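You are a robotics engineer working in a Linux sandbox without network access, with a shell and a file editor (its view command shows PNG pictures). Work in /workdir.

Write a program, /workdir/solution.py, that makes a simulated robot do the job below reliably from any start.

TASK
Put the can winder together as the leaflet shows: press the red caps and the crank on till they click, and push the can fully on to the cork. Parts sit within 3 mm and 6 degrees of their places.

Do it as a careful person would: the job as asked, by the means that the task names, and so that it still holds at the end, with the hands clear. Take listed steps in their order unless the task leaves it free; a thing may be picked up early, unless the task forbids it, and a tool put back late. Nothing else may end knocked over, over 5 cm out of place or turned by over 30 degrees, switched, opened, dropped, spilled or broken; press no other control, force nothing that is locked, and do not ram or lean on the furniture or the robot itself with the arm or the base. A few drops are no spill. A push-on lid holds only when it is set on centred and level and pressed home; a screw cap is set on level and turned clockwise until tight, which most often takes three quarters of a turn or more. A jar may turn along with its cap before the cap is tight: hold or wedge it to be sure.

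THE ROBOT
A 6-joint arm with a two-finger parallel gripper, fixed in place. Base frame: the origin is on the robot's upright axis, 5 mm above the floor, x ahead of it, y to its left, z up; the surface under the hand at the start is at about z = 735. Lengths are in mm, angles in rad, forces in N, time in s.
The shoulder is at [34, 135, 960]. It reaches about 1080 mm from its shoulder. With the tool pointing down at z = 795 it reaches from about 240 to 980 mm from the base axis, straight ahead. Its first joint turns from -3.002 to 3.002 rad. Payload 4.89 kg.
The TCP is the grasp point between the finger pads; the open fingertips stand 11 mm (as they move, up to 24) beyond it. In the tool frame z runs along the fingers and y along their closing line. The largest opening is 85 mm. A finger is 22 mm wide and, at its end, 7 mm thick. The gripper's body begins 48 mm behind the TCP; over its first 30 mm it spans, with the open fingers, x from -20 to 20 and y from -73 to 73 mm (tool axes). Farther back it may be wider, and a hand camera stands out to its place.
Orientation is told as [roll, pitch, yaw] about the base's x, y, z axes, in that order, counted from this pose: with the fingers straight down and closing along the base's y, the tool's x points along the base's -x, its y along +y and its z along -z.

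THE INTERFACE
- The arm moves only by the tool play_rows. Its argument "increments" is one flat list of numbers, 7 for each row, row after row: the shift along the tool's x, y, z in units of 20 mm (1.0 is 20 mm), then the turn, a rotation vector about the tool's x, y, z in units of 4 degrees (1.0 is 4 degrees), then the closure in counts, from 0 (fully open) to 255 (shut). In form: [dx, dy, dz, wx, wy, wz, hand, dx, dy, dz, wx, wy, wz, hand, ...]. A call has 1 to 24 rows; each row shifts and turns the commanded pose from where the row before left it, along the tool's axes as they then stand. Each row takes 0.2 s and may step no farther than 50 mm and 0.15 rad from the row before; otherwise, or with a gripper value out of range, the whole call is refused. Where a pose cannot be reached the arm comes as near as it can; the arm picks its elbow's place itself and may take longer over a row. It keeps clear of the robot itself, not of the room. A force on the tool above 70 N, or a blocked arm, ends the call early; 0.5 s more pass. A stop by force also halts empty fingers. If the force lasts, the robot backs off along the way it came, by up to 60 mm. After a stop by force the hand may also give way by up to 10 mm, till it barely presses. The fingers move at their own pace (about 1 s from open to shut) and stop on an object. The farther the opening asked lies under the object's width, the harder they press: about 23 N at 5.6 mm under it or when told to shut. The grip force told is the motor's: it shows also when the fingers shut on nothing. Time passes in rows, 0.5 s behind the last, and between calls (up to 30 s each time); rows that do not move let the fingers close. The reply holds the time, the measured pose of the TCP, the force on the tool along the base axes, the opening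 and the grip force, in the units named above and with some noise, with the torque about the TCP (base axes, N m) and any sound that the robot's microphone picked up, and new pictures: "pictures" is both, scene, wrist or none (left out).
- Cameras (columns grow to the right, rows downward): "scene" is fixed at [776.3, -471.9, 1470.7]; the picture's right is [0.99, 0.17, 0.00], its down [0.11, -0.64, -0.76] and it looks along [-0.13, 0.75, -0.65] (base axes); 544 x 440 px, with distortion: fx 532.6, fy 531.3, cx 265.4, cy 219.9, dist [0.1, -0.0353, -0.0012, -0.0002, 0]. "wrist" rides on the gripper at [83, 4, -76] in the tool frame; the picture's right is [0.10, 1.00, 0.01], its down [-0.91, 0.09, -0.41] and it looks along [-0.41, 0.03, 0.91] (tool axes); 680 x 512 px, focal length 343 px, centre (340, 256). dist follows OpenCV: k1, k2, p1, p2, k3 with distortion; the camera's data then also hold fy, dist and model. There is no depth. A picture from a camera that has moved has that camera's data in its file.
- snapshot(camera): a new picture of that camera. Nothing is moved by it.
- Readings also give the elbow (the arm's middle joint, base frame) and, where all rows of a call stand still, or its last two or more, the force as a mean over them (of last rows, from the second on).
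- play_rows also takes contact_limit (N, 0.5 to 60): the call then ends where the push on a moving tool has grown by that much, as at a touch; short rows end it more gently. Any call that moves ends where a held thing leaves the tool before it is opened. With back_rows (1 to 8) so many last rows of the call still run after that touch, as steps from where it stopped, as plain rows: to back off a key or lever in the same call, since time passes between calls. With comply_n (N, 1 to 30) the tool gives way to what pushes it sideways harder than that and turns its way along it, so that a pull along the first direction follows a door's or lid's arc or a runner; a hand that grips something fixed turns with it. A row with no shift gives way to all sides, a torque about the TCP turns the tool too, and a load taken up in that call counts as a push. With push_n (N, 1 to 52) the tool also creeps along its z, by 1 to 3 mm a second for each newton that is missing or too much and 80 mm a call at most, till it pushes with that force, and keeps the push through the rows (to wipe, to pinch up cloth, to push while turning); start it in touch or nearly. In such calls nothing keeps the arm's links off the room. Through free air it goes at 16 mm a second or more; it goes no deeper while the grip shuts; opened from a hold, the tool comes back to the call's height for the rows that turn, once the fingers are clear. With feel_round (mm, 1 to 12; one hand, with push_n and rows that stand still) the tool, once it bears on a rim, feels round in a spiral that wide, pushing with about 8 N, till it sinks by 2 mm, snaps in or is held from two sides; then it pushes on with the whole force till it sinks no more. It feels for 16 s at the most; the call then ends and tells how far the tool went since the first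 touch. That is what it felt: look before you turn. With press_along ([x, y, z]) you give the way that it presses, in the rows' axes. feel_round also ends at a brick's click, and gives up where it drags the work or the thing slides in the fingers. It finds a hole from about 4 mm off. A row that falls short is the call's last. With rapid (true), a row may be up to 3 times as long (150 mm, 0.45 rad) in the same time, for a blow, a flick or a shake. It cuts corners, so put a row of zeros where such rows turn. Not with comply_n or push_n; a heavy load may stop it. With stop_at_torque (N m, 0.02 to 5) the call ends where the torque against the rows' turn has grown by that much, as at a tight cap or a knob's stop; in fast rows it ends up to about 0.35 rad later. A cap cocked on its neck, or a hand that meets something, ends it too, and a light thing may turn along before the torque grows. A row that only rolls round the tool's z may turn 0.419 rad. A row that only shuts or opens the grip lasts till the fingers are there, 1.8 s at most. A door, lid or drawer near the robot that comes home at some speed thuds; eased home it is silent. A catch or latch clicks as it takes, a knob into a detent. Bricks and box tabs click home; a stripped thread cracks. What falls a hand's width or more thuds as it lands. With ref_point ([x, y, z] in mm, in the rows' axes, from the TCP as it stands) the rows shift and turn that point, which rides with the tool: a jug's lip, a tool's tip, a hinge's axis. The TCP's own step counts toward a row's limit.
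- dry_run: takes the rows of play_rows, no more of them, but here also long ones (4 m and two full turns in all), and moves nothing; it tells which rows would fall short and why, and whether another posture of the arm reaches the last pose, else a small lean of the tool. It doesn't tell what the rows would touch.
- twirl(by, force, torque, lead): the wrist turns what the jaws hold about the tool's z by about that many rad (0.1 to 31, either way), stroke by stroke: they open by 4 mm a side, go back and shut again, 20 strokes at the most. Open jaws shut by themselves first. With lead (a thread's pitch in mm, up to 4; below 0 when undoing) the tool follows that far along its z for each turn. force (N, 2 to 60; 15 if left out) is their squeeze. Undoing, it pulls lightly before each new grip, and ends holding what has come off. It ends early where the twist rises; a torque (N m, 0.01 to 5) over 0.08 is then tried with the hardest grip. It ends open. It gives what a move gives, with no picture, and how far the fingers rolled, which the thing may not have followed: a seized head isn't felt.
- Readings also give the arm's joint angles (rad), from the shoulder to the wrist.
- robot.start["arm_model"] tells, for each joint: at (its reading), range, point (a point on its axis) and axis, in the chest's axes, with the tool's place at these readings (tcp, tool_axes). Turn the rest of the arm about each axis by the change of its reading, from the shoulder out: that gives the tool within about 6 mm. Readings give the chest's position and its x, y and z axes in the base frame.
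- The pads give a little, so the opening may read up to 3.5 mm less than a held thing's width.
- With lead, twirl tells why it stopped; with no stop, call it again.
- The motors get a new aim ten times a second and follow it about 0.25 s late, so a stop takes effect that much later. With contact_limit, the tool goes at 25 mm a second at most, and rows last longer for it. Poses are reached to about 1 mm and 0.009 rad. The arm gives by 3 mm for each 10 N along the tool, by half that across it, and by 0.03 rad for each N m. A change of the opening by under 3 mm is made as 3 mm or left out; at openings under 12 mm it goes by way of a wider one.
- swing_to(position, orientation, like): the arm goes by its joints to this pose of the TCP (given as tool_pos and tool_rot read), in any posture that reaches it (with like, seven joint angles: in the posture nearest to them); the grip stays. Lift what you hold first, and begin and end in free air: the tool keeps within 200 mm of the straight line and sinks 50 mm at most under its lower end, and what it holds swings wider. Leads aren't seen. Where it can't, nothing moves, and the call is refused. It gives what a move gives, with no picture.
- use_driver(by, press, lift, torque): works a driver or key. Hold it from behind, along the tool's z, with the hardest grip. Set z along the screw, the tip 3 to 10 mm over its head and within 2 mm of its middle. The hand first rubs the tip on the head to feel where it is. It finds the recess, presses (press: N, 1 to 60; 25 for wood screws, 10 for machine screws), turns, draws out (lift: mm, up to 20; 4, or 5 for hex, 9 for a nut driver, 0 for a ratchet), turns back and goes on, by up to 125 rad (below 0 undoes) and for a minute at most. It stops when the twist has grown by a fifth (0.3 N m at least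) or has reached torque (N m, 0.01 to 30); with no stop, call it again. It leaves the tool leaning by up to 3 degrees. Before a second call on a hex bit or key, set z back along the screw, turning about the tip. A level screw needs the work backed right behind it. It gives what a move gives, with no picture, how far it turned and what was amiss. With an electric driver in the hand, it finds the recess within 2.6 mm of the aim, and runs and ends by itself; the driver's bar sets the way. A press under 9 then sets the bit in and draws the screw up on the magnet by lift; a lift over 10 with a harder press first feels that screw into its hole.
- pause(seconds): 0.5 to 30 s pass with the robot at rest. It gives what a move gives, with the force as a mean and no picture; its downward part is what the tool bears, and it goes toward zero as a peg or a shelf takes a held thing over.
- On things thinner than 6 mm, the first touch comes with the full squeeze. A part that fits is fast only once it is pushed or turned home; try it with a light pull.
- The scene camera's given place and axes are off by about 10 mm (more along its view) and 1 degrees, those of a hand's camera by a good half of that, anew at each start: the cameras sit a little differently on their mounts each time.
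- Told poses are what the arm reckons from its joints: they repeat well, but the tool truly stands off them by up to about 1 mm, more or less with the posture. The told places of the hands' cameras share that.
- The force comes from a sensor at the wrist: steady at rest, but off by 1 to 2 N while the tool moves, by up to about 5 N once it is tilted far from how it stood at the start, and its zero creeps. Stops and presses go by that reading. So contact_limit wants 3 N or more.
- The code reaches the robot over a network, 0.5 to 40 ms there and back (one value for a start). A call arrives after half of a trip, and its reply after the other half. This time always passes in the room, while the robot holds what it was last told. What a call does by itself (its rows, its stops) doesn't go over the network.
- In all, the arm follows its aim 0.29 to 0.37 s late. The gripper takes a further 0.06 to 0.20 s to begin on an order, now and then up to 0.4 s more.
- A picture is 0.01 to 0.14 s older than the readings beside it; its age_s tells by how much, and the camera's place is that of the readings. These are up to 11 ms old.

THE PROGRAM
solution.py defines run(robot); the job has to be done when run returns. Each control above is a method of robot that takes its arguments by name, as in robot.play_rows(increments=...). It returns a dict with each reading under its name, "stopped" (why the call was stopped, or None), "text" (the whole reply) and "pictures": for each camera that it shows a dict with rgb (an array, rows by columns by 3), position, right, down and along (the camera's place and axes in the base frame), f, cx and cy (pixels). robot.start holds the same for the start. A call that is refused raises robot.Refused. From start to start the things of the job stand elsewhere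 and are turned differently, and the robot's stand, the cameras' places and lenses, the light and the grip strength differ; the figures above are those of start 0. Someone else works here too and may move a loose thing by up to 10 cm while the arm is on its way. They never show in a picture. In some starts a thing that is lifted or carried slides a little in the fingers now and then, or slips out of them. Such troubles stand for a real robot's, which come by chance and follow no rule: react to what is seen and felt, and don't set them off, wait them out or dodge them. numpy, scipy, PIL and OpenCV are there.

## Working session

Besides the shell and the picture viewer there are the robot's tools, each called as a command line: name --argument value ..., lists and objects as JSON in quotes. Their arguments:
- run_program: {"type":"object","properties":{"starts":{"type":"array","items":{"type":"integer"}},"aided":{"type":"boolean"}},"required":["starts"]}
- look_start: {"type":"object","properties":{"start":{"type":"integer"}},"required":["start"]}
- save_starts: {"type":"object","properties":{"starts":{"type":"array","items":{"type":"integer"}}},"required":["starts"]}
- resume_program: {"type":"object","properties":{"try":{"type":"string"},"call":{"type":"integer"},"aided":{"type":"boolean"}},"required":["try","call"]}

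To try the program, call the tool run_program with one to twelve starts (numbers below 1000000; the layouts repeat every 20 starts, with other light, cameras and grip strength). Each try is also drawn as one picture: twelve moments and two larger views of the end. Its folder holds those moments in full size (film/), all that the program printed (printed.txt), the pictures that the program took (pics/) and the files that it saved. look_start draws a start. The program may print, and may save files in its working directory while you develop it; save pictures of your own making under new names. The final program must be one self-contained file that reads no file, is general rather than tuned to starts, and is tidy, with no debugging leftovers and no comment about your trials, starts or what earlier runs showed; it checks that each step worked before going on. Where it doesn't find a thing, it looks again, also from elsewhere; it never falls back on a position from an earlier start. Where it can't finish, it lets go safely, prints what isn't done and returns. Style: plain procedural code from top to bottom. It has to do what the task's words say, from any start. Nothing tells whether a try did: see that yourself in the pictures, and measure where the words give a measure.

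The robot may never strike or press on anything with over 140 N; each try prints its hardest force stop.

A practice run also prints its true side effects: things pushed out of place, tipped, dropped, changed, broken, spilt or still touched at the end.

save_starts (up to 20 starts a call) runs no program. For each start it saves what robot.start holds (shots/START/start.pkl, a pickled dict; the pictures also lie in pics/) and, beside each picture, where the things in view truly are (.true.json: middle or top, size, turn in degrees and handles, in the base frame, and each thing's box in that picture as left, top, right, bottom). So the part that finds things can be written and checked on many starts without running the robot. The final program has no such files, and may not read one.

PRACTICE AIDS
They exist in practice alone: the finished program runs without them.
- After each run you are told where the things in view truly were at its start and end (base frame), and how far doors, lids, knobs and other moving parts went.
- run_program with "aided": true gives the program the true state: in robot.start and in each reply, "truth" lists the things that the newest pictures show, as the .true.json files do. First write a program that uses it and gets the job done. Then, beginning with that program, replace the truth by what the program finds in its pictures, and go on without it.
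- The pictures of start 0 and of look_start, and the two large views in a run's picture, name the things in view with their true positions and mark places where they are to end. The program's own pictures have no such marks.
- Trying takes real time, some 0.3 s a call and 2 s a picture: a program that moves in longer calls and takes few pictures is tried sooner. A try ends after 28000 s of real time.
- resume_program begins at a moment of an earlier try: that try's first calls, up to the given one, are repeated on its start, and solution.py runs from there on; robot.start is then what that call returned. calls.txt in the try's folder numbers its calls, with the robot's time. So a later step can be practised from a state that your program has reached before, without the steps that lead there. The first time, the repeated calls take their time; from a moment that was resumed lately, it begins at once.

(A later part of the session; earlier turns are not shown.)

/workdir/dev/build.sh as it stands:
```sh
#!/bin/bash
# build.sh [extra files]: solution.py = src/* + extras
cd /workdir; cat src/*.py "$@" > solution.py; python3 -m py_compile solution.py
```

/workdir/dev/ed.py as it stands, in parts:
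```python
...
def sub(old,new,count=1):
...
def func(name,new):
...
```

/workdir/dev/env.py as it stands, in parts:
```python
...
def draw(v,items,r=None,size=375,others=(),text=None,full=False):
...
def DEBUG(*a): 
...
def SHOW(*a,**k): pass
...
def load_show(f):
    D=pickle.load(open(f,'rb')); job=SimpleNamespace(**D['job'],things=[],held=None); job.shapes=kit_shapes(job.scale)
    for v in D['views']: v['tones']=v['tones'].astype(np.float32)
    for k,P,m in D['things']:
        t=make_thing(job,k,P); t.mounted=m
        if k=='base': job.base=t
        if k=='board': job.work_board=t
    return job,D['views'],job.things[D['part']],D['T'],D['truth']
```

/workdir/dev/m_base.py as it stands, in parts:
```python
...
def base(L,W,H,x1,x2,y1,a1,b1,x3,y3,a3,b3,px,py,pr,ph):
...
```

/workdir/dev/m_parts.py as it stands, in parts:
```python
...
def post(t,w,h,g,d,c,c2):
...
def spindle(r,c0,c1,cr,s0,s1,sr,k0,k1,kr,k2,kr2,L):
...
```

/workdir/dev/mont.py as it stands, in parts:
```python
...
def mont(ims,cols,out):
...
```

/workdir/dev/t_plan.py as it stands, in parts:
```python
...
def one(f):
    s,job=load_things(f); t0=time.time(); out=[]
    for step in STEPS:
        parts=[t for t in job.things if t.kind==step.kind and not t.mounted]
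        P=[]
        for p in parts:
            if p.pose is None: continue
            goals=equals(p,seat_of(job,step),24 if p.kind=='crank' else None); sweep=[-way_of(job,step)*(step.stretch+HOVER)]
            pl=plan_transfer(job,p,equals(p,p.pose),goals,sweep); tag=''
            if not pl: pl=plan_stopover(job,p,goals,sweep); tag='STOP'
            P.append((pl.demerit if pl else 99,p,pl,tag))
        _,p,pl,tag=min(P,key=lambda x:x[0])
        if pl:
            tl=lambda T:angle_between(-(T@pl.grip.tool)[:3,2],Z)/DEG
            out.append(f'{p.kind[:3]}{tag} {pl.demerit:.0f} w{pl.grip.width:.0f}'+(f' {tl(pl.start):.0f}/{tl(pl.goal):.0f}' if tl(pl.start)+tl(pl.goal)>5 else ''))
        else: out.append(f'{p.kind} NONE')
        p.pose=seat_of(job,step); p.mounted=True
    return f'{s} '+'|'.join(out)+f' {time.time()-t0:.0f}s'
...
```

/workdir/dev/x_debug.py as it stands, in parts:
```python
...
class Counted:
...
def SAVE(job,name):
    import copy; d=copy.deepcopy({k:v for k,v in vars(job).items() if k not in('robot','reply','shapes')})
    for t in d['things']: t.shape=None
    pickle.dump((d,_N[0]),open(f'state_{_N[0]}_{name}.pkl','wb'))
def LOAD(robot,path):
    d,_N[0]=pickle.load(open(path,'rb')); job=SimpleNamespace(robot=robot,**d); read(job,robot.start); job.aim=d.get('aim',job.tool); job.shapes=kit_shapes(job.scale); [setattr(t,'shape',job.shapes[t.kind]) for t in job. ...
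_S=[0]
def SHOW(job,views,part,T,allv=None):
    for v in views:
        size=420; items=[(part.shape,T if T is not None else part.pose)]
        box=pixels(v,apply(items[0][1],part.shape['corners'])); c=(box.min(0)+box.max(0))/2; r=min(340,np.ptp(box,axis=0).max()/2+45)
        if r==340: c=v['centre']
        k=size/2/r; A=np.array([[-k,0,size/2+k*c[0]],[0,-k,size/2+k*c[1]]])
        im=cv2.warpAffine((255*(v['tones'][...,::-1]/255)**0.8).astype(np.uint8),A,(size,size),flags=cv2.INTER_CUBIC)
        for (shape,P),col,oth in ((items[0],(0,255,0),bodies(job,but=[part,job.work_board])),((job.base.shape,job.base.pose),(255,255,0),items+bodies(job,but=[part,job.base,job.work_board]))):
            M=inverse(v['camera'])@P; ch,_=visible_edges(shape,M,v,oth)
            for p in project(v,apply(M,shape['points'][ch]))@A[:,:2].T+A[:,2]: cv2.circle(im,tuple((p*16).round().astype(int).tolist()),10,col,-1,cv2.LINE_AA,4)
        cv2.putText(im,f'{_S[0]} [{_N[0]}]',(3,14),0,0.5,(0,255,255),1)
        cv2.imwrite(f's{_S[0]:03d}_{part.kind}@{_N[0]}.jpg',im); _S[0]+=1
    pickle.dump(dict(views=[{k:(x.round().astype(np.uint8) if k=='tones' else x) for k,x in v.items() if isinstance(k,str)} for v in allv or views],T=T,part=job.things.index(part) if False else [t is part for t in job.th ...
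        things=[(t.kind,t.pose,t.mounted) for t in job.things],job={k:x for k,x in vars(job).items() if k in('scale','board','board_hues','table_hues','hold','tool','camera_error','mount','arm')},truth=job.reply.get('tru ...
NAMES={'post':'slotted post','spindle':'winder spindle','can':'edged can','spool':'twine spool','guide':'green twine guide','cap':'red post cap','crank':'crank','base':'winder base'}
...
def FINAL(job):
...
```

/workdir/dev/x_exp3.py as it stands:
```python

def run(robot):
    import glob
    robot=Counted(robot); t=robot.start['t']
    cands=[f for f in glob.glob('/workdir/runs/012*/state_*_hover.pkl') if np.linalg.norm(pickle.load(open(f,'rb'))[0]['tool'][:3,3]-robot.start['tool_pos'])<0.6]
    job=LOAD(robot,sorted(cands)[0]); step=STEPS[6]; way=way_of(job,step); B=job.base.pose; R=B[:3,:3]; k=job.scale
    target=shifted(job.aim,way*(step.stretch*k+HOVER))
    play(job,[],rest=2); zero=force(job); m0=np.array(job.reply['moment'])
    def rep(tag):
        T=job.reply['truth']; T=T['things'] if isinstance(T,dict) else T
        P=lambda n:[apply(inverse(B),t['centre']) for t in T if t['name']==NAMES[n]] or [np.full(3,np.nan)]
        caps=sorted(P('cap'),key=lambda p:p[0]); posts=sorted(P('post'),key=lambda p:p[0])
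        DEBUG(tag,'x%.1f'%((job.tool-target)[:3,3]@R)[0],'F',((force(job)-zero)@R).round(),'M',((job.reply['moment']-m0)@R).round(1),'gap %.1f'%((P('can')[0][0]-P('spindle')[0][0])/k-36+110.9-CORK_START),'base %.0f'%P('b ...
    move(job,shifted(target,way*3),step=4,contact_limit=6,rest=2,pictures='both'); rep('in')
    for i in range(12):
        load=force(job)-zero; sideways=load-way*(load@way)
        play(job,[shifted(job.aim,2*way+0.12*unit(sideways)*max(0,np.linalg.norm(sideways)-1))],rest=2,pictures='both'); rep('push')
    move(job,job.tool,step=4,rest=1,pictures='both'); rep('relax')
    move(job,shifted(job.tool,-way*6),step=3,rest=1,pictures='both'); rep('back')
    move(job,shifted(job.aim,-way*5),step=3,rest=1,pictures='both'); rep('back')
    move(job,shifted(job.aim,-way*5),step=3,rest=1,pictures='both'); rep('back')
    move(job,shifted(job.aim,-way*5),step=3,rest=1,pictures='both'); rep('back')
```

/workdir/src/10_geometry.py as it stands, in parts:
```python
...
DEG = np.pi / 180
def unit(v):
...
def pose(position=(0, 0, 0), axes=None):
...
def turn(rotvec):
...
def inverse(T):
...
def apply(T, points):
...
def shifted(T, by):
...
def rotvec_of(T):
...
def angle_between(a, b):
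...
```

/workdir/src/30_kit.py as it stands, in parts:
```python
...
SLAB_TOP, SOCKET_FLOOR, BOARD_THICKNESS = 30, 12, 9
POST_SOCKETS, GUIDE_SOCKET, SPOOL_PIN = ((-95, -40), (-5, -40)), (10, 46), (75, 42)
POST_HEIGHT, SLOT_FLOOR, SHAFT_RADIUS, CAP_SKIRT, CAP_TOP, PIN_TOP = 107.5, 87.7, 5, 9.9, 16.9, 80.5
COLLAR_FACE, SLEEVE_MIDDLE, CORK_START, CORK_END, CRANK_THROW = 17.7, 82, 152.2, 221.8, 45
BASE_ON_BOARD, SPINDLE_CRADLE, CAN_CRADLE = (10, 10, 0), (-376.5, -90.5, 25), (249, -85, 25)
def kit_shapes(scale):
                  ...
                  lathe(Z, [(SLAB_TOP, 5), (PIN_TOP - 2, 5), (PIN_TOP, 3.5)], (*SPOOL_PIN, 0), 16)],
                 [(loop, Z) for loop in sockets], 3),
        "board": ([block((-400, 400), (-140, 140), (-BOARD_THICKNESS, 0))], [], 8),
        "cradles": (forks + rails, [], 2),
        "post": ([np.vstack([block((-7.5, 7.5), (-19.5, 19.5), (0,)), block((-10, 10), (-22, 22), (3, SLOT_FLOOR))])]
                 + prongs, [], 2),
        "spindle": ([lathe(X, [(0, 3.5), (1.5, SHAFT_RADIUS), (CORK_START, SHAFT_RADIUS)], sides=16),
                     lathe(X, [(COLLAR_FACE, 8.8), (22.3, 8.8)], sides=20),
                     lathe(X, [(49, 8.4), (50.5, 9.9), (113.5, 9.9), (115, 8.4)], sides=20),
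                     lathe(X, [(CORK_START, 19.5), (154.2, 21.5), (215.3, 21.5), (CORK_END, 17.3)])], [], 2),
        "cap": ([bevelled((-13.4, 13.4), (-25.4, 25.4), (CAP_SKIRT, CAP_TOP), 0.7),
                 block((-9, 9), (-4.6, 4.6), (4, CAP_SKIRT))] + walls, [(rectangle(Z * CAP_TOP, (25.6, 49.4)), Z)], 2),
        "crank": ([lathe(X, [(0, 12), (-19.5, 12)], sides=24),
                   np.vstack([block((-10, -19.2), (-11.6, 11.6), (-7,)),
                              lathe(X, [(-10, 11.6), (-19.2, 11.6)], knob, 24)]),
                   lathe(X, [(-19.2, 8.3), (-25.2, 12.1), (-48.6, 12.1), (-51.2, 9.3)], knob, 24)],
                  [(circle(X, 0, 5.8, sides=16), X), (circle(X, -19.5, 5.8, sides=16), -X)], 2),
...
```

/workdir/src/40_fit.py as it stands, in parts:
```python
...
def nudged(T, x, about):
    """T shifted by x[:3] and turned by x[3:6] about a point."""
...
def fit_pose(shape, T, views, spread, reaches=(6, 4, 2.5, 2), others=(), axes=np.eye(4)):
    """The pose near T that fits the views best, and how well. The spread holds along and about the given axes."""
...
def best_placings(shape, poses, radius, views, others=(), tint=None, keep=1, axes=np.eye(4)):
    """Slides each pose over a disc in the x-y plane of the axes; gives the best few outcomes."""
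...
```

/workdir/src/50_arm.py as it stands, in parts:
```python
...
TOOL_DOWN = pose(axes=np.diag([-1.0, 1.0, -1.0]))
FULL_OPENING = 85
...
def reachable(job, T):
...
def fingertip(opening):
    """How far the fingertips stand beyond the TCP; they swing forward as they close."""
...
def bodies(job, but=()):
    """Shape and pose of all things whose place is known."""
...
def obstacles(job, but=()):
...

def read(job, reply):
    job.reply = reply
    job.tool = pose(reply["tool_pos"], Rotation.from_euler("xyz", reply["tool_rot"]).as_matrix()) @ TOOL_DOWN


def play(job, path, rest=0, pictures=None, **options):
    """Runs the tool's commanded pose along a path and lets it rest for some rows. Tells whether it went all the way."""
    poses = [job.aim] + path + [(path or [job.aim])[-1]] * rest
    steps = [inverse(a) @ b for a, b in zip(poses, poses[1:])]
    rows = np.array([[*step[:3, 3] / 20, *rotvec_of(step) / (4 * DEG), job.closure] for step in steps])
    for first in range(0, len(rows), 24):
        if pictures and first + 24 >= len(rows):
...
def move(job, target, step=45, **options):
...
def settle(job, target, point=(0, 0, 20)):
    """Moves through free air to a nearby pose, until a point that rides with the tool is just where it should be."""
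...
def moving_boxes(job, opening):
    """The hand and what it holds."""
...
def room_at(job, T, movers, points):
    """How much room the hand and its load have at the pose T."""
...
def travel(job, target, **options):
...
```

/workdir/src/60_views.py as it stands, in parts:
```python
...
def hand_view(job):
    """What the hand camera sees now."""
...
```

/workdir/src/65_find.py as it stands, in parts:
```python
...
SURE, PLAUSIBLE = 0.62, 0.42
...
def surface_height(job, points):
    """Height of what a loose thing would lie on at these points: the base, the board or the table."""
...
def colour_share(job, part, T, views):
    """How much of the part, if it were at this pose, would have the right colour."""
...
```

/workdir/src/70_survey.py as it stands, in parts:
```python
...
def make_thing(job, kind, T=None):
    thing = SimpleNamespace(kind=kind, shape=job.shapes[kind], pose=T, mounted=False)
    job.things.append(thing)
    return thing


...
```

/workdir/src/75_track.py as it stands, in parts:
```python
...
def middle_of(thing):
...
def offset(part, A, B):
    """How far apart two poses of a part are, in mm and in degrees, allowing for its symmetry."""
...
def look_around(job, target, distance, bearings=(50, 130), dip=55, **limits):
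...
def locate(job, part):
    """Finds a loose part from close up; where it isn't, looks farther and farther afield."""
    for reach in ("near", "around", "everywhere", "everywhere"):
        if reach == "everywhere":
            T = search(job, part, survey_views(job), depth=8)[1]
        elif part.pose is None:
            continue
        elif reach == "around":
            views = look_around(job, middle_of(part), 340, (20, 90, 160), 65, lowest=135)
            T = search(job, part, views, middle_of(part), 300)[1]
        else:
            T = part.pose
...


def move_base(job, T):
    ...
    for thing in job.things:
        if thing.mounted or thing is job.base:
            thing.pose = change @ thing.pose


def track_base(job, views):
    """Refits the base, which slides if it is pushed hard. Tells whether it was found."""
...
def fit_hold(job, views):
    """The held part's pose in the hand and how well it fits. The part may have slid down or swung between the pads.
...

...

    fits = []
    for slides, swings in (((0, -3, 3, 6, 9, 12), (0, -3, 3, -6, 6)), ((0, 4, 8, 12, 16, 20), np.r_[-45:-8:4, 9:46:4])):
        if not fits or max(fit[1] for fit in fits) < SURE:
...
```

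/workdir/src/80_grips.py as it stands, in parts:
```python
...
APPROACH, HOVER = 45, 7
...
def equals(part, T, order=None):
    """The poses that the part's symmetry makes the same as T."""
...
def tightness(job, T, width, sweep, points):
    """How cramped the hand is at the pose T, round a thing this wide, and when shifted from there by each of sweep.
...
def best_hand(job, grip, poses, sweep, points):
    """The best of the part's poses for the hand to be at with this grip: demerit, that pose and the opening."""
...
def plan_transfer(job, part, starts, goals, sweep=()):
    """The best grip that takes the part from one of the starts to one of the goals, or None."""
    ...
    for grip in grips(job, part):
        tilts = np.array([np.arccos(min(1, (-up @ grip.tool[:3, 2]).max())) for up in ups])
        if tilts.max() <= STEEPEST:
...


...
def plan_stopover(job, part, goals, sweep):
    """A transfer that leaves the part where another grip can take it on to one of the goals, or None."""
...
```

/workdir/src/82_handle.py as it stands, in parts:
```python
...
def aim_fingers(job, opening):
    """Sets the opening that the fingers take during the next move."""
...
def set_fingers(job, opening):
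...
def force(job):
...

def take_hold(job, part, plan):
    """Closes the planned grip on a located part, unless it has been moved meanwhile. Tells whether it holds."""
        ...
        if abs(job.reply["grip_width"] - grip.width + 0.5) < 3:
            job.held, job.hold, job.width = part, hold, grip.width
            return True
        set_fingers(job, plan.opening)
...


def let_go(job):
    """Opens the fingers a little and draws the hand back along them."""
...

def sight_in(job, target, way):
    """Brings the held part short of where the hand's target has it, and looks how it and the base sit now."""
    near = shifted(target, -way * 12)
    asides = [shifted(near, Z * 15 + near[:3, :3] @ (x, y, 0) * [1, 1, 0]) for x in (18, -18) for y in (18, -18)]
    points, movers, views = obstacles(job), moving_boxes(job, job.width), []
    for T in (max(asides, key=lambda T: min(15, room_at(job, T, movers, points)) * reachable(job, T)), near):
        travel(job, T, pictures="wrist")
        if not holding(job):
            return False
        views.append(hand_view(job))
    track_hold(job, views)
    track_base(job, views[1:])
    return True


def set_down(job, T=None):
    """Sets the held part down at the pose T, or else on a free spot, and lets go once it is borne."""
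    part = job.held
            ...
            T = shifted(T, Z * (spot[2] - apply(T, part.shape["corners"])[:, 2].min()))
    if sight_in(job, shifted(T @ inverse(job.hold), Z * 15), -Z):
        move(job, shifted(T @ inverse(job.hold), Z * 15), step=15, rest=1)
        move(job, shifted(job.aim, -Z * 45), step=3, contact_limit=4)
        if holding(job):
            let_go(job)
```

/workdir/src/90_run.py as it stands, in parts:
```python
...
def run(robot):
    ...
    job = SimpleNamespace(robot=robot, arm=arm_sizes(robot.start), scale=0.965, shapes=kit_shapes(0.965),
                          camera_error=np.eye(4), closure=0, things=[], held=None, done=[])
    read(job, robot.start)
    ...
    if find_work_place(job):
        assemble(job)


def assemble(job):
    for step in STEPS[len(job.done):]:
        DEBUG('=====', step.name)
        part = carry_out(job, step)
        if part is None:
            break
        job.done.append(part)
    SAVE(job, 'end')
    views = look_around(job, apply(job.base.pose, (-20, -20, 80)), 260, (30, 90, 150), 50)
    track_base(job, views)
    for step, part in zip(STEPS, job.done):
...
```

```bash
cd /workdir && cat shots/*/pics/*.true.json | grep -o '"name": "[^"]*"' | sort | uniq -c; cp -r src /workdir/cache/src_ctx2
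cat > src/85_steps.py <<'E'


# ---------------------------------------------------------------- the leaflet's steps

SOCKET_DEPTH, SLOT_DEPTH = SLAB_TOP - SOCKET_FLOOR, POST_HEIGHT - SLOT_FLOOR
CAP_HEIGHT = SOCKET_FLOOR + POST_HEIGHT - CAP_SKIRT
SPINDLE_TIP = np.array([*np.mean(POST_SOCKETS, axis=0), SOCKET_FLOOR + SLOT_FLOOR + SHAFT_RADIUS]) - X * SLEEVE_MIDDLE
GENTLE, FIRM = 7, 52

# A step's seat is in the base's frame. The part goes on along `way` over `stretch`, pushed with `force` at most.
Step = namedtuple("Step", "name kind seat way stretch force")
STEPS = (
    Step("post at the can's end", "post", (*POST_SOCKETS[1], SOCKET_FLOOR), -Z, SOCKET_DEPTH, GENTLE),
    Step("post at the crank's end", "post", (*POST_SOCKETS[0], SOCKET_FLOOR), -Z, SOCKET_DEPTH, GENTLE),
    Step("spindle", "spindle", SPINDLE_TIP, -Z, SLOT_DEPTH + 4, GENTLE),
    Step("cap at the crank's end", "cap", (*POST_SOCKETS[0], CAP_HEIGHT), -Z, CAP_SKIRT, FIRM),
    Step("cap at the can's end", "cap", (*POST_SOCKETS[1], CAP_HEIGHT), -Z, CAP_SKIRT, FIRM),
    Step("crank", "crank", SPINDLE_TIP + X * COLLAR_FACE, X, COLLAR_FACE, 14),
    Step("can", "can", SPINDLE_TIP + X * CAN_MOUTH, -X, CORK_END - CAN_MOUTH, 14),
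    Step("twine guide", "guide", (*GUIDE_SOCKET, SOCKET_FLOOR), -Z, SOCKET_DEPTH, GENTLE),
    Step("spool", "spool", (*SPOOL_PIN, SLAB_TOP), -Z, PIN_TOP - SLAB_TOP, GENTLE))

# The push fits, each with the place in its frame for the end of the shut fingers when they press it.
PRESS_POINTS = {"cap": (0, 0, CAP_TOP), "crank": (-30.8, 0, -8), "can": (83.3, 0, -10)}


def seat_of(job, step):
    return job.base.pose @ pose(np.array(step.seat) * job.scale)


def way_of(job, step):
    return job.base.pose[:3, :3] @ step.way


def mounted(job, kind=None):
    """The parts that are on the base, in the order of their steps."""
    return [part for step in STEPS for part in job.things if part.step is step and kind in (None, part.kind)]


def seat_error(job, step, T):
    """How far a part at the pose T is off the step's seat, along the base's axes."""
    return (inverse(seat_of(job, step)) @ T)[:3, 3]


def is_on(job, step, part, T):
    """Whether the part, at the pose T, is on the step's seat; a push fit needn't be home."""
    error, degrees = seat_error(job, step, T), offset(part, seat_of(job, step), T)[1]
    if part.kind in ("crank", "can"):
        return (-15 < -error @ step.way < step.stretch + 3 and np.hypot(*error[1:]) < 9
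                and angle_between(T[:3, 0], job.base.pose[:3, 0]) < 15 * DEG)
    return (abs(error) < (8, 4, 5 if part.kind == "cap" else 3)).all() and degrees < 9


def push_home(job, step, part, target, extra=0):
    """Pushes the part toward the hand's target, yielding sideways, and notes whether it went home.

    Caps and crank click. The can slides with an even drag, and is home where the push rises above that.
    Tells whether the part has gone on."""
    way, drag = way_of(job, step), 0
    entered = step.stretch - 20 if part.kind == "can" else 3.5
    play(job, [], rest=2)
    free, job.clicked = force(job), False
    move(job, shifted(target, -3 * way), step=4, contact_limit=6, rest=2)
    for _ in range(70):
        load, short = force(job) - free, (target - job.tool)[:3, 3] @ way
        push, sideways = -load @ way, load - way * (load @ way)
        DEBUG('push', (job.tool - target)[:3, 3] @ job.base.pose[:3, :3], load @ job.base.pose[:3, :3], job.reply.get('heard'), job.reply['grip_width'])
        limit = step.force + extra if short < entered else GENTLE
        if part.kind == "can" and short > 0:
            drag = max(drag, push)
        elif part.kind == "can":
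            limit = drag + 4 + extra
        if job.clicked or push > limit or short < -18 or (job.held is part and not gripping(job)):
            break
        advance = np.clip(short / 4, 1.2 if part.kind in ("crank", "can") else 2, 3)
        giving = 0.12 * unit(sideways) * max(0, np.linalg.norm(sideways) - 1)
        play(job, [shifted(job.aim, advance * way + giving)], rest=2)
    if part.kind == "can":
        part.home = push > limit and short < 0
    elif part.kind == "crank":
        part.home = job.clicked
    else:
        part.home = job.clicked or (push > step.force and abs(short) < 3)
    move(job, job.tool, step=4, rest=1)
    return job.clicked or (-4 if step.way[2] else -18) < short < entered


def fit_on(job, step, plan):
    """Carries the held part to its seat and pushes it on; where it catches, tries again a little to the side.

    Tells whether it is on, still in the hand."""
    part, variant = job.held, inverse(seat_of(job, step)) @ plan.goal
    lead = step.stretch * job.scale + HOVER

    def hand_at(back, aside=(0, 0)):
        way, closing = way_of(job, step), job.tool[:3, 1]
        across = unit(np.cross(way, closing if abs(way @ closing) < 0.7 else Z))
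        shift = aside[0] * across + aside[1] * np.cross(across, way) - way * back
        return shifted(seat_of(job, step) @ variant @ inverse(job.hold), shift)

    for asides in ([(0, 0)], [(0, 0), (2, 0), (-2, 0)], [(0, 1.5), (0, -1.5), (4, 0), (-4, 0)]):
        sight_in(job, hand_at(lead), way_of(job, step))
        for aside in asides:
            if not holding(job) or abs(job.reply["grip_width"] - job.width) > 4:
                return False
            if tightness(job, hand_at(0), job.width, [], obstacles(job))[0] == np.inf:
                return False
            settle(job, hand_at(lead, aside), job.hold[:3, 3] if part.kind != "spindle" else np.zeros(3))
            SAVE(job, 'hover')
            if push_home(job, step, part, hand_at(0, aside)):
                return holding(job)
            DEBUG('NOT HOME', step.name)
            way = way_of(job, step)
            move(job, shifted(job.aim, way * ((hand_at(lead) - job.aim)[:3, 3] @ way)), step=5)
    return False


def plan_step(job, step, part):
    """A transfer to the seat, or else one to a stopover. Also tells which of the two it is."""
    goals = equals(part, seat_of(job, step), 24 if part.kind == "crank" else None)
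    if part.kind == "crank":
        goals = [T for T in goals if T[2, 2] > -0.3]
    sweep = [-way_of(job, step) * (step.stretch + HOVER)]
    plan = plan_transfer(job, part, equals(part, part.pose), goals, sweep)
    return (plan, True) if plan else (plan_stopover(job, part, goals, sweep), False)


def mount(job, step):
    """Puts a part on the step's seat, starting over where it is moved or lost. Tells whether that worked."""
    loose = [thing for thing in job.things if thing.kind == step.kind and thing.step is None]
    loose.sort(key=lambda part: np.inf if part.pose is None else -middle_of(part)[2])
    part = loose[0]
    for _ in range(10):
        SAVE(job, 'attempt')
        if not locate(job, part):
            return False
        if is_on(job, step, part, part.pose):
            part.step, part.home = step, False
            return True
        plan, direct = plan_step(job, step, part)
        DEBUG('plan', direct, plan and (plan.demerit, plan.grip.width))
        if plan is None:
            return False
        if not take_hold(job, part, plan):
            continue
        move(job, shifted(job.aim, Z * 30), step=10)
        if holding(job) and direct and fit_on(job, step, plan):
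            let_go(job)
            part.step = step
            return True
        if holding(job):
            set_down(job, None if direct else plan.goal)
    return False
E
cat > src/87_mend.py <<'E'


# ---------------------------------------------------------------- checking and mending


def refit_mounted(job, part, views):
    """Fits a mounted part, anywhere along its way on to its seat. Tells whether it is seen there."""
    step, others = part.step, bodies(job, but=[part, job.work_board])
    seat = seat_of(job, step)
    poses = [seat]
    if part.kind == "crank":
        poses = [pose(seat[:3, 3], T[:3, :3])
                 for T in best_placings(part.shape, equals(part, seat, 72), 12, views, others, keep=3, axes=seat)]
    shifts = {"can": range(-9, 70, 3), "crank": range(-18, 10, 3), "cap": range(-6, 7, 3), "spindle": range(-9, 10, 3)}
    fits = [fit_pose(part.shape, T @ pose(X * x), views, (3, 2, 2, 0.04, 0.04, 0.04), (6, 4, 2.5, 2), others, seat)
            for T in poses for x in shifts.get(part.kind, (-2, 0, 2))]
    T, quality = max(fits, key=lambda fit: fit[1])
    DEBUG('check', step.name, quality, colour_share(job, part, T, views), seat_error(job, step, T), rotvec_of(inverse(seat) @ T) / DEG)
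    if quality < PLAUSIBLE or colour_share(job, part, T, views) < 0.1:
        return False
    part.pose = T
    return is_on(job, step, part, T)


def is_captive(job, part):
    """Whether other parts hold this one in, so that it mustn't be lifted."""
    above = {"post": ["spindle"], "spindle": ["cap", "crank", "can"]}.get(part.kind, [])
    return any(mounted(job, kind) for kind in above)


def inspect(job):
    """Looks the winder over. A part that isn't on its seat counts as loose again; one that stands off, as not home."""
    aim_fingers(job, FULL_OPENING)
    missing = mounted(job)
    for bearings, dip in (((30, 90, 150), 50), ((10, 60, 120, 170), 38)):
        if missing:
            views = look_around(job, apply(job.base.pose, (-20, -20, 80)), 260, bearings, dip, lowest=120)
            track_base(job, views)
            missing = [part for part in missing[::-1] if not refit_mounted(job, part, views)][::-1]
    SHOW(job, views, mounted(job)[-1], mounted(job)[-1].pose); FINAL(job)
    for part in missing[::-1]:
        DEBUG('MISSING', part.kind)
        part.home = False
        if not is_captive(job, part):
            part.step = None
    for part in mounted(job):
        error = seat_error(job, part.step, part.pose)
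        if part.kind in ("crank", "can"):
            error = error - X * spindle_shift(job)
        if part.kind not in PRESS_POINTS:
            part.home = not any(part is other for other in missing)
        elif -error @ part.step.way > 2:
            DEBUG('STANDS_OFF', part.kind, error)
            part.home = False


def spindle_shift(job):
    """How far the spindle is off the middle of its end play."""
    return sum(seat_error(job, part.step, part.pose)[0] for part in mounted(job, "spindle"))


def crank_angle(job):
    """How far the crank, if it is on, is turned from hanging straight down."""
    return sum(rotvec_of(inverse(job.base.pose) @ part.pose)[0] for part in mounted(job, "crank"))


def is_askew(job):
    """Whether the posts lean, the spindle is off the middle or the crank doesn't hang down."""
    tops = [apply(inverse(seat_of(job, post.step)) @ post.pose, Z * POST_HEIGHT)[0] for post in mounted(job, "post")]
    DEBUG('askew?', np.array(tops), spindle_shift(job), crank_angle(job) / DEG)
    return np.abs(tops).max(initial=0) > 1.5 or abs(spindle_shift(job)) > 1.2 or abs(crank_angle(job)) > 3 * DEG


def upright_hand(job, part, T, point, width, sweep=()):
    """The better way round for fingers that point down the z axis of the pose T and end at a point of its frame.

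    Gives the tool's pose in that frame, or None if the hand doesn't fit there."""
    points = obstacles(job, but=[part, job.work_board])
    tools = [pose(point) @ turn(Y * lean * DEG) @ turn(Z * yaw) @ TOOL_DOWN @ pose(-Z * fingertip(width))
             for lean in (0, -10, 10) for yaw in (0, np.pi)]
    demerits = [best_hand(job, SimpleNamespace(tool=tool, width=width), [T], sweep, points)[0] + 50 * abs(tool[0, 2])
                for tool in tools]
    return tools[np.argmin(demerits)] if min(demerits) < np.inf else None


def press(job, part, attempt):
    """Presses a part that is on its seat home with the shut fingers."""
    step, way = part.step, way_of(job, part.step)
    error = job.base.pose[:3, :3] @ seat_error(job, step, part.pose)
    home, back = shifted(seat_of(job, step), error - way * (error @ way)), way * (error @ way - 12)
    tool = upright_hand(job, part, home, np.array(PRESS_POINTS[part.kind]) * job.scale, 0, [back])
    DEBUG('PRESS', part.kind, tool is not None)
    aim_fingers(job, 0)
    if tool is not None and travel(job, shifted(home @ tool, back)):
        settle(job, shifted(home @ tool, back))
        push_home(job, step, part, home @ tool, extra=2 * attempt + 3 * (part.kind == "can"))
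        move(job, shifted(home @ tool, back), step=6)


def true_up(job, spindle):
    """Takes the spindle by its sleeve, centres it and rolls it to and fro, which lets the posts stand up.

    The roll ends with the crank hanging down, or nearer to that."""
    seat, width = seat_of(job, spindle.step), 2 * SLEEVE_RADIUS * job.scale
    roll = np.clip(crank_angle(job) / 2, -20 * DEG, 20 * DEG)
    start = pose(spindle.pose[:3, 3], seat[:3, :3]) @ turn(X * roll)
    tool = upright_hand(job, spindle, start, (SLEEVE_MIDDLE * job.scale, 0, -9), width)
    DEBUG('TRUE_UP', tool is not None)
    plan = SimpleNamespace(start=start, grip=SimpleNamespace(tool=tool, width=width), opening=width + 20)
    if tool is None or not take_hold(job, spindle, plan, refit=False):
        return
    centred = shifted(job.aim, -seat[:3, 0] * seat_error(job, spindle.step, job.tool @ job.hold)[0])
    axle = apply(centred @ job.hold, X * SLEEVE_MIDDLE * job.scale)
    move(job, centred, step=2)
    turns = np.interp(np.arange(1, 23), (0, 5, 15, 22), np.array([0, 12 * DEG - roll, -12 * DEG - roll, -2 * roll]))
    play(job, [nudged(centred, np.r_[0, 0, 0, seat[:3, 0] * angle], axle) for angle in turns], rest=2)
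    DEBUG('rolled', force(job) @ seat[:3, :3], job.reply.get('heard'))
    let_go(job)


def mend(job):
    """Inspects the winder, presses what isn't home and sets straight what is askew, until all is right."""
    tried = []
    while True:
        inspect(job)
        SAVE(job, 'inspected')
        chores = [part for part in mounted(job) if part.kind in PRESS_POINTS and not part.home]
        chores += mounted(job, "spindle") if is_askew(job) else []
        part = next((part for part in chores if tried.count(part.step.name) < 3), None)
        if part is None:
            return
        if part.kind == "spindle":
            true_up(job, part)
        else:
            press(job, part, tried.count(part.step.name))
        tried.append(part.step.name)
E
cd dev && python3 - <<'E'
from ed import *
sub("COLLAR_FACE, SLEEVE_MIDDLE, CORK_START, CORK_END, CRANK_THROW = 17.7, 82, 152.2, 221.8, 45","COLLAR_FACE, SLEEVE_MIDDLE, SLEEVE_RADIUS, CORK_START, CORK_END = 17.7, 82, 9.9, 152.2, 221.8\nCAN_MOUTH, CRANK_THROW = 153.9, 45")
sub("(50.5, 9.9), (113.5, 9.9)","(50.5, SLEEVE_RADIUS), (113.5, SLEEVE_RADIUS)")
sub("pose=T, mounted=False)","pose=T, step=None, home=False)")
sub("if thing.mounted or thing is job.base","if thing.step or thing is job.base")
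sub("np.arccos(min(1, (-up @ grip.tool[:3, 2]).max()))","np.arccos((-up @ grip.tool[:3, 2]).max().clip(-1, 1))")
func('read','''
def read(job, reply):
    """Takes in a reply. A pop means that a clip has come undone."""
    job.reply, heard = reply, str(reply.get("heard"))
    job.tool = pose(reply["tool_pos"], Rotation.from_euler("xyz", reply["tool_rot"]).as_matrix()) @ TOOL_DOWN
    job.clicked |= "snap" in heard or "click" in heard
    for thing in job.things:
        if "pop" in heard and (thing.kind == "cap" or (thing.kind == "crank" and thing is job.held)):
            DEBUG('POP')
            thing.home = False
''')
func('holding','''
def gripping(job):
    return job.reply["grip_width"] > 3 and job.reply["finger_force"] > 5


def holding(job):
    """Whether the part is still between the fingers. If it is not, it is expected somewhere under them."""
    part = job.held
    if part is not None and not gripping(job):
        set_fingers(job, 0)
    if part is not None and not gripping(job):
        DEBUG('LOST', part.kind, job.reply['stopped'])
        T = job.tool @ job.hold
        middle = apply(T, part.shape["middle"])
        part.pose, job.held = shifted(T, Z * (surface_height(job, middle) + 15 - middle[2])), None
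        move(job, shifted(job.aim, Z * 40), step=15, rest=5)
    return job.held is not None
''')
func('take_hold','''
def take_hold(job, part, plan, refit=True):
    """Closes the planned grip on a located part, unless it has been moved meanwhile. Tells whether it holds."""
    grip, T = plan.grip, plan.start
    aim_fingers(job, plan.opening)
    if not travel(job, T @ grip.tool @ pose(-Z * APPROACH), pictures="wrist" if refit else None):
        return False
    if refit:
        T, quality = fit_pose(part.shape, T, [hand_view(job)], (2, 2, 0.3, 0.003, 0.003, 0.02),
                              others=bodies(job, but=[part, job.work_board]))
        DEBUG('pregrasp', quality, np.round(offset(part, T, plan.start), 1))
        SHOW(job, [hand_view(job)], part, T)
        if quality < PLAUSIBLE:
            return False
    target = T @ grip.tool
    settle(job, target @ pose(-Z * APPROACH))
    move(job, target, step=5, contact_limit=5)
    DEBUG('at grasp', (inverse(target) @ job.tool)[:3, 3], force(job))
    if np.linalg.norm((job.tool - target)[:3, 3]) < 3:
        error = inverse(target) @ job.tool
        hold = inverse(grip.tool @ pose(error[:3, 3] * [1, 0, 1]) @ turn(rotvec_of(error) * Y))
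        set_fingers(job, grip.width - 3.5)
        if job.reply["finger_force"] < 35:
            set_fingers(job, job.reply["grip_width"] - 8)
        DEBUG('closed', job.reply['grip_width'], grip.width, job.reply['finger_force'], force(job))
        if gripping(job) and abs(job.reply["grip_width"] - grip.width + 0.5) < 3:
            job.held, job.hold, job.width = part, hold, grip.width
            return True
        set_fingers(job, plan.opening)
    DEBUG('MISGRASP')
    move(job, target @ pose(-Z * APPROACH), step=15)
    return False
''')
func('sight_in','''
def sight_in(job, target, way):
    """Brings the held part short of where the hand's target has it, and looks how it and the base sit now."""
    near = shifted(target, -way * 12)
    asides = [shifted(near, Z * 15 + near[:3, :3] @ (x, y, 0) * [1, 1, 0]) for x in (18, -18) for y in (18, -18)]
    points, movers, views = obstacles(job), moving_boxes(job, job.width), []
    for T in (max(asides, key=lambda T: min(15, room_at(job, T, movers, points)) * reachable(job, T)), near):
        if holding(job) and not travel(job, T, pictures="wrist") and holding(job):
            travel(job, T, pictures="wrist")
        if not holding(job):
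            return
        views.append(hand_view(job))
    hold, quality = fit_hold(job, views)
    if quality > PLAUSIBLE:
        job.hold = hold
    track_base(job, views[1:])
''')
sub('''    if sight_in(job, shifted(T @ inverse(job.hold), Z * 15), -Z):
        move(job, shifted(T @ inverse(job.hold), Z * 15), step=15, rest=1)
        move(job, shifted(job.aim, -Z * 45), step=3, contact_limit=4)
        if holding(job):
            let_go(job)''','''    sight_in(job, shifted(T @ inverse(job.hold), Z * 20), -Z)
    if holding(job):
        move(job, shifted(T @ inverse(job.hold), Z * 20), step=15, rest=1)
        move(job, shifted(job.aim, -Z * 50), step=3, contact_limit=4)
    if holding(job):
        let_go(job)''')
sub("            job.held, job.hold, job.width = part, hold, grip.width\n","            job.held, job.hold, job.width, job.down_at_grip = part, hold, grip.width, -job.tool[2, :3]\n")
sub("(0, -3, 3, -6, 6)), ((0, 4, 8, 12, 16, 20), np.r_[-45:-8:4, 9:46:4])","(0, -3, 3, -6, 6, -10, 10)), ((0, 4, 8, 12, 16, 20), range(-44, 45, 4))")
sub('''    """Finds a loose part from close up; where it isn't, looks farther and farther afield."""
''','''    """Finds a loose part from close up; where it isn't, looks farther and farther afield."""
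    aim_fingers(job, FULL_OPENING)
''')
sub("held=None, done=[])","held=None, clicked=False)")
func('assemble','''
def assemble(job):
    """Takes the steps in order; one whose part has come off again is taken anew."""
    for _ in range(2 * len(STEPS)):
        step = next((step for step in STEPS if all(part.step is not step for part in job.things)), None)
        DEBUG('=====', step and step.name)
        if step is None or not mount(job, step):
            return
        mend(job)
''')
s=open('x_debug.py').read()
s=s.replace("(t.kind,t.pose,t.mounted)","(t.kind,t.pose,t.step and t.step.name)")
s=s.replace("for t in d['things']: t.shape=None","for t in d['things']: t.shape=None; t.step=t.step and t.step.name")
s=s.replace("for t in job.things]; return job","for t in job.things]; fix_steps(job); return job")
s=s.replace("job=SimpleNamespace(robot=robot,**d); read","job=SimpleNamespace(robot=robot,**d); job.clicked=False; read")
s+='''def fix_steps(job):
    if hasattr(job,'done'):
        for t in job.things: t.step=None; t.home=False
        for st,t in zip(STEPS,job.done): t.step=st.name; t.home=True
        job.down_at_grip=Z
    for t in job.things: t.step=next((s for s in STEPS if s.name==t.step),None)
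def AUTOLOAD(robot,pattern):
    import glob
    c=[f for f in glob.glob('/workdir/runs/'+pattern) if np.linalg.norm(pickle.load(open(f,'rb'))[0]['tool'][:3,3]-robot.start['tool_pos'])<0.8]
    DEBUG('load',sorted(c)[-1]); return LOAD(robot,sorted(c)[-1])
'''
open('x_debug.py','w').write(s)
s=open('env.py').read().replace("t.mounted=m","t.step=next((s for s in STEPS if s.name==m),None)")
s+='''def FINAL(job): pass
def load_state(f):
    d,_=pickle.load(open(f,'rb')); job=SimpleNamespace(**d); job.shapes=kit_shapes(job.scale)
    for t in job.things: t.shape=job.shapes[t.kind]; t.step=next((s for s in STEPS if s.name==getattr(t,'step',None)),None)
    for st,t in zip(STEPS,getattr(job,'done',[])): t.step=st
    return job
'''
open('env.py','w').write(s)
s=open('t_plan.py').read().replace("not t.mounted","not t.step").replace("p.mounted=True","p.step=step"); open('t_plan.py','w').write(s)
open('x_exp4.py','w').write('''

def run(robot):
    robot=Counted(robot); job=AUTOLOAD(robot,'012*/state_*_hover.pkl')
    step=STEPS[6]; part=job.held
    target=shifted(job.aim,way_of(job,step)*(step.stretch*job.scale+HOVER))
    DEBUG(push_home(job,step,part,target,extra=5)); let_go(job); part.step=step; mend(job)
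''')
E
cd .. && dev/build.sh dev/x_debug.py dev/x_exp4.py; ls runs/012_start2/state*
```

```text
     44 "name": "blue work board"
      8 "name": "can winder leaflet"
     80 "name": "crank"
     80 "name": "edged can"
     80 "name": "green twine guide"
    160 "name": "red post cap"
    160 "name": "slotted post"
     80 "name": "twine spool"
     46 "name": "winder base"
     80 "name": "winder spindle"
runs/012_start2/state_104_hover.pkl
runs/012_start2/state_115_attempt.pkl
runs/012_start2/state_131_hover.pkl
runs/012_start2/state_145_attempt.pkl
runs/012_start2/state_157_hover.pkl
runs/012_start2/state_173_attempt.pkl
runs/012_start2/state_183_hover.pkl
runs/012_start2/state_18_hover.pkl
runs/012_start2/state_194_hover.pkl
runs/012_start2/state_205_attempt.pkl
runs/012_start2/state_215_hover.pkl
runs/012_start2/state_225_end.pkl
runs/012_start2/state_27_attempt.pkl
runs/012_start2/state_39_hover.pkl
runs/012_start2/state_49_attempt.pkl
runs/012_start2/state_62_hover.pkl
runs/012_start2/state_71_attempt.pkl
runs/012_start2/state_80_hover.pkl
runs/012_start2/state_93_attempt.pkl
runs/012_start2/state_9_attempt.pkl
```

resume_program --try "012_start2" --call 157 --aided true

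```text
start 2: the program ran to its end; ended at 412 s after 40 calls; force stops 0; side effects: none; picture: runs/015_start2/film.png
truly, at the start (base frame, mm): slotted post middle [788.0, 218.0, 807.0], turned -128.0 degrees; slotted post middle [460.0, 312.0, 807.0], turned -147.0 degrees; winder spindle middle [271.0, 528.0, 779.0], turned -132.0 degrees; edged can middle [652.0, 189.0, 779.0], turned 48.0 degrees; twine spool middle [670.0, 324.0, 784.0], turned 167.0 degrees; green twine guide middle [763.0, 172.0, 800.0], turned 24.0 degrees; red post cap middle [308.0, 566.0, 763.0], turned -152.0 degrees; red post cap middle [347.0, 376.0, 759.0], turned -99.0 degrees; crank middle [411.0, 609.0, 766.0], turned 62.0 degrees; winder base middle [540.0, 417.0, 794.0], turned -42.0 degrees; blue work board middle [526.0, 417.0, 765.0], turned -42.0 degrees
truly, at the end (base frame, mm): slotted post middle [442.0, 453.0, 819.0], turned 137.0 degrees; slotted post middle [507.0, 393.0, 819.0], turned 137.0 degrees; winder spindle middle [495.0, 404.0, 858.0], turned 47.0 degrees; edged can middle [552.0, 351.0, 858.0], turned -133.0 degrees; twine spool middle [670.0, 324.0, 784.0], turned 167.0 degrees; green twine guide middle [762.0, 173.0, 800.0], turned 24.0 degrees; red post cap middle [442.0, 453.0, 872.0], turned 137.0 degrees; red post cap middle [507.0, 393.0, 872.0], turned 137.0 degrees; crank middle [408.0, 484.0, 836.0], turned -130.0 degrees; winder base middle [538.0, 418.0, 794.0], turned -43.0 degrees; blue work board middle [526.0, 417.0, 765.0], turned -42.0 degrees; can winder leaflet middle [697.0, 605.0, 878.0], turned -42.0 degrees
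```

```bash
cd /workdir && cat runs/015*/log.txt | cut -c1-150; cat runs/015*/printed.txt
```

```text
[0] load /workdir/runs/012_start2/state_157_hover.pkl
[159] push [ 4.15 -0.33 -0.11] [1.99 0.67 0.1 ] None 48.8
[160] push [ 3.01 -0.42 -0.21] [2.1  0.53 0.01] None 48.8
[161] push [ 1.4   0.01 -0.11] [ 2.11 -0.17  0.22] None 48.8
[162] push [ 0.34 -0.02 -0.01] [ 2.38 -0.01  0.33] None 48.8
[163] push [-0.8  -0.1  -0.01] [2.49 0.06 0.1 ] None 48.8
[164] push [-1.99  0.16 -0.21] [ 2.67 -0.    0.17] None 48.8
[165] push [-3.05  0.14 -0.01] [2.15 0.01 0.22] None 48.8
[166] push [-4.75  0.08 -0.11] [2.22 0.31 0.3 ] None 48.8
[167] push [-5.81  0.2   0.09] [ 2.48  0.42 -0.05] None 48.8
[168] push [-6.74  0.03  0.19] [ 3.14  0.08 -0.09] None 48.8
[169] push [-7.16  0.05  0.19] [ 4.51 -0.06 -0.27] None 48.8
[170] push [-7.72  0.21 -0.01] [ 6.46 -0.16  0.53] None 48.8
[171] push [-8.22  0.17  0.29] [ 8.16 -0.34  1.08] None 48.8
[172] push [-9.    0.13  0.69] [10.41 -0.45  1.66] None 48.8
[173] push [-9.36  0.08  1.09] [11.23 -0.5   1.68] None 48.8
[174] push [-10.57  -0.22   0.89] [10.81 -0.32  0.93] None 48.8
[175] push [-11.68   0.25   1.19] [11.28 -0.2   1.28] None 48.8
[176] push [-12.48  -0.06   1.29] [11.53  0.04  1.34] None 48.8
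[177] True
[182] base 0.86 1 [-2.01 -1.33  0.15] -0.57
[182] check can 0.83 0.75 [-5.35  0.35 -0.33] [-0.2   0.21  0.04]
[182] check crank 0.69 0.37 [-5.52 -0.19  0.71] [-0.11  1.17 -0.55]
[182] check cap at the can's end 0.73 0.98 [0.68 0.04 0.47] [-0.62 -0.26  0.33]
[182] check cap at the crank's end 0.79 0.97 [-4.43  0.68  1.12] [-0.44 -0.98  0.27]
[182] check spindle 0.83 0.5 [-4.91  0.1   1.43] [0.06 0.59 0.16]
[182] check post at the crank's end 0.77 0.61 [0.09 0.27 0.01] [-0.1  -2.64  0.07]
[182] check post at the can's end 0.87 0.53 [-0.94 -0.11  0.08] [-0.14  0.95  0.48]
[182] FINAL pos 0,-1,0 pos -2,1,0 spi -5,0,0 cap -5,1,1 cap 1,0,1 cra -6,0,2 can -6,0,-1 gui 321,-72,-11 spo 86,-20,-29
[182] askew? [ 0.84 -4.87] -4.91 -0.11
[182] TRUE_UP True
[188] at grasp [ 0.21 -0.35 -0.07] [0.4 0.  0.2]
[190] closed 19.1 19.6 91.4 [ 0.29 -0.14  0.04]
[192] rolled [ 0.17 -0.09 -0.19] None
[197] base 0.87 1 [ 0.02  0.07 -0.05] 0.02
[197] check can 0.83 0.76 [-1.03 -0.09 -0.02] [-0.29 -0.19  0.1 ]
[197] check crank 0.74 0.39 [-1.24 -0.56 -0.84] [ 0.    0.64 -0.37]
[197] check cap at the can's end 0.77 0.99 [-0.14 -0.16  0.53] [-0.46  0.12  0.18]
[197] check cap at the crank's end 0.78 0.97 [ 0.13 -0.03  0.79] [-0.13  0.76  0.07]
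[197] check spindle 0.79 0.51 [-0.58 -0.13  0.04] [0.05 0.02 0.02]
[197] check post at the crank's end 0.81 0.6 [-0.29 -0.39  0.  ] [-0.02 -0.01  0.06]
[197] check post at the can's end 0.9 0.53 [-0.56 -0.21 -0.  ] [-0.13  0.32  0.35]
[197] FINAL pos -1,0,0 pos 0,0,0 spi -1,0,0 cap 0,0,1 cap -1,0,1 cra -2,-1,1 can -1,0,0 gui 321,-72,-11 spo 86,-21,-29
[197] askew? [ 0.03 -0.3 ] -0.58 0.0
```

```bash
cd /workdir && grep -E "^\[(189|190)\]" runs/015*/replies.txt | grep -o "grip_width.*"; cat > dev/x_exp4.py <<'E'


def run(robot):
    robot=Counted(robot); job=LOAD(robot,'/workdir/runs/012_start1/state_263_hover.pkl'); job.aim=job.tool
    step=STEPS[6]; part=job.held
    move(job,shifted(job.tool,-way_of(job,step)*6),step=4,rest=1); DEBUG(force(job))
    for t in mounted(job,'cap'): t.home=False
    part.home=True
    let_go(job); part.step=step; mend(job)
E
ls runs/012_start1/state_26*; dev/build.sh dev/x_debug.py dev/x_exp4.py; grep -n "" runs/013_start1/calls.txt | tail -22 | head -14 | cut -c1-150
```

```text
grip_width: 19.1 | finger_force: 33.9
grip_width: 19.1 | finger_force: 91.4
runs/012_start1/state_263_hover.pkl
261:261 484.4 s play_rows
262:262 485.6 s play_rows
263:263 486.7 s play_rows
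264:264 488.2 s play_rows
265:265 493.1 s play_rows
266:266 494.4 s play_rows
267:267 495.6 s play_rows
268:268 496.9 s play_rows
269:269 498.2 s play_rows
270:270 499.5 s play_rows
271:271 501.0 s play_rows
272:272 502.3 s play_rows
273:273 503.6 s play_rows
274:274 504.9 s play_rows
```

resume_program --try "013_start1" --call 273 --aided true

```text
start 1: the program ran to its end; ended at 632 s after 56 calls; force stops 0; side effects: none; picture: runs/016_start1/film.png
truly, at the start (base frame, mm): slotted post middle [768.0, 151.0, 800.0], turned 129.0 degrees; slotted post middle [617.0, 123.0, 751.0], turned -8.0 degrees; winder spindle middle [332.0, 530.0, 773.0], turned -130.0 degrees; edged can middle [704.0, 222.0, 773.0], turned 50.0 degrees; twine spool middle [719.0, 309.0, 778.0], turned -55.0 degrees; green twine guide middle [806.0, 171.0, 793.0], turned 118.0 degrees; red post cap middle [393.0, 579.0, 758.0], turned -17.0 degrees; red post cap middle [399.0, 740.0, 758.0], turned 119.0 degrees; crank middle [463.0, 584.0, 761.0], turned 10.0 degrees; winder base middle [591.0, 434.0, 788.0], turned -40.0 degrees; blue work board middle [577.0, 433.0, 760.0], turned -40.0 degrees
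truly, at the end (base frame, mm): slotted post middle [562.0, 409.0, 811.0], turned 139.0 degrees; slotted post middle [498.0, 464.0, 811.0], turned 139.0 degrees; winder spindle middle [549.0, 419.0, 848.0], turned 49.0 degrees; edged can middle [605.0, 371.0, 848.0], turned 50.0 degrees; twine spool middle [719.0, 310.0, 778.0], turned -55.0 degrees; green twine guide middle [806.0, 172.0, 793.0], turned 118.0 degrees; red post cap middle [502.0, 460.0, 863.0], turned -41.0 degrees; red post cap middle [562.0, 409.0, 861.0], turned -41.0 degrees; crank middle [465.0, 493.0, 827.0], turned -108.0 degrees; winder base middle [589.0, 434.0, 788.0], turned -41.0 degrees; blue work board middle [578.0, 433.0, 760.0], turned -40.0 degrees; can winder leaflet middle [765.0, 602.0, 874.0], turned -41.0 degrees
```

```bash
cd /workdir && grep -v " check " runs/016*/log.txt | cut -c1-150; cat runs/016*/printed.txt
```

```text
[263] POP
[263] POP
[264] [ 3.6 -2.5 -0.4]
[269] base 0.87 1 [-1.16 -1.26 -0.06] -0.76
[273] base 0.89 1 [-0.09  0.01 -0.14] 0.08
[273] FINAL pos 1,1,-1 pos -3,1,0 spi -7,1,0 cap 0,1,3 cap 2,1,0 cra -6,7,2 can -7,1,-1 gui 326,-98,-11 spo 109,-48,-28
[273] MISSING cap
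[273] askew? [ 1.92 -6.49] -5.87 17.06
[273] PRESS cap True
[277] push [0.38 0.19 2.23] [-0.29 -0.37 -0.72] None 0.0
[278] push [ 0.3  -0.02  0.43] [-0.12 -0.38 -0.69] None 0.0
[279] push [ 0.38  0.19 -0.17] [-0.41 -0.81  2.3 ] None 0.0
[280] push [ 0.25  0.34 -0.27] [-0.78 -1.58  5.62] None 0.0
[281] push [ 0.38  0.19 -0.37] [-1.99 -1.46  9.81] None 0.0
[282] push [-0.03  0.36 -0.47] [-1.95 -3.35 13.99] None 0.0
[283] push [-0.19  0.09 -0.57] [-2.01 -1.88 17.92] None 0.0
[284] push [-0.47  0.25 -0.87] [-2.3  -2.46 21.93] None 0.0
[285] push [-0.47  0.25 -0.97] [-2.34 -2.94 26.11] None 0.0
[286] push [-0.53  0.32 -0.97] [-2.57 -3.81 30.31] None 0.0
[287] push [-0.82  0.2  -0.97] [-2.04 -3.32 34.25] None 0.0
[288] push [-0.96  0.21 -0.97] [-1.55 -3.11 36.74] None 0.0
[289] push [-0.9   0.14 -1.07] [-2.41 -2.9  41.8 ] None 0.0
[290] push [-0.69  0.05 -1.07] [-3.01 -2.99 45.06] None 0.0
[291] push [-0.98 -0.07 -0.97] [-1.41 -3.51 49.07] None 0.0
[292] push [-0.78 -0.16 -0.97] [-2.14 -2.61 53.13] None 0.0
[297] base 0.86 1 [0.17 0.27 0.07] -0.05
[297] FINAL pos 1,1,-1 pos -2,1,-1 spi -5,2,0 cap 2,1,3 cap 1,1,0 cra -5,7,2 can -5,2,-1 gui 326,-98,-11 spo 109,-47,-28
[297] askew? [ 1.21 -5.17] -4.73 17.55
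[297] TRUE_UP True
[299] at grasp [-0.07 -0.2  -0.  ] [-0.9 -0.4 -1. ]
[301] closed 18.4 18.58 62.4 [-0.22 -0.67 -0.81]
[303] rolled [-2.56 -0.43  2.91] None
[308] base 0.86 1 [-0.03 -0.17  0.07] -0.0
[308] FINAL pos 0,0,-1 pos -1,0,-1 spi -3,0,0 cap 4,0,2 cap 0,0,0 cra -4,1,1 can -3,0,-1 gui 326,-98,-11 spo 109,-47,-28
[308] askew? [ 0.38 -2.57] -2.81 0.64
[308] TRUE_UP True
[310] at grasp [-0.18 -0.47 -0.  ] [-0.5  0.5  0.7]
[312] closed 18.4 18.58 62.7 [-0.48  0.46  0.79]
[314] rolled [-0.89 -0.52 -0.27] None
[319] base 0.86 1 [ 0.14  0.1  -0.1 ] -0.02
[319] FINAL pos 1,1,-1 pos 1,0,-1 spi 0,0,0 cap 6,0,2 cap 1,1,0 cra -1,0,0 can -1,1,0 gui 326,-98,-11 spo 109,-47,-28
[319] askew? [0.61 0.18] -0.29 0.33
```

```bash
cd /workdir && grep "check cap" runs/016*/log.txt | cut -c1-150; ls runs/016*/ | head -50; cd dev; cat > t.py <<'E'
from env import *
ims=[]
for f in sorted(glob.glob('/workdir/runs/016*/d*.pkl'))[::3]:
    job,views,part,T,tr=load_show(f)
    cap=[t for t in job.things if t.kind=='cap']; cap=min(cap,key=lambda t:np.linalg.norm(seat_error(job,STEPS[3],t.pose)))
    for v in views: ims.append(draw(v,[(cap.shape,cap.pose)],r=60,size=340))
mont(ims,4,'/workdir/view/a.png')
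E
python3 t.py
```

```text
[269] check cap at the can's end 0.7 0.95 [2.21 0.46 0.22] [0.81 0.34 0.09]
[269] check cap at the crank's end 0.37 0.92 [0.76 0.16 0.02] [ 0.22  0.53 -0.79]
[273] check cap at the crank's end 0.36 0.9 [0.97 0.6  0.95] [ 1.5   0.82 -0.54]
[297] check cap at the can's end 0.71 0.97 [1.33 0.49 0.22] [ 0.07 -0.42  0.01]
[308] check cap at the can's end 0.71 0.97 [ 0.59 -0.13  0.17] [-0.12 -0.46 -0.43]
[319] check cap at the can's end 0.72 0.97 [0.66 0.05 0.23] [ 0.01 -0.6  -0.02]
calls.txt
d003_can@273.pkl
d006_can@297.pkl
d009_can@308.pkl
d012_can@319.pkl
film
film.png
log.txt
pics
printed.txt
replies.txt
s000_can@273.jpg
s001_can@273.jpg
s002_can@273.jpg
s003_can@273.jpg
s004_can@297.jpg
s005_can@297.jpg
s006_can@297.jpg
s007_can@308.jpg
s008_can@308.jpg
s009_can@308.jpg
s010_can@319.jpg
s011_can@319.jpg
s012_can@319.jpg
solution.py
state_273_inspected.pkl
state_297_inspected.pkl
state_308_inspected.pkl
state_319_inspected.pkl
```

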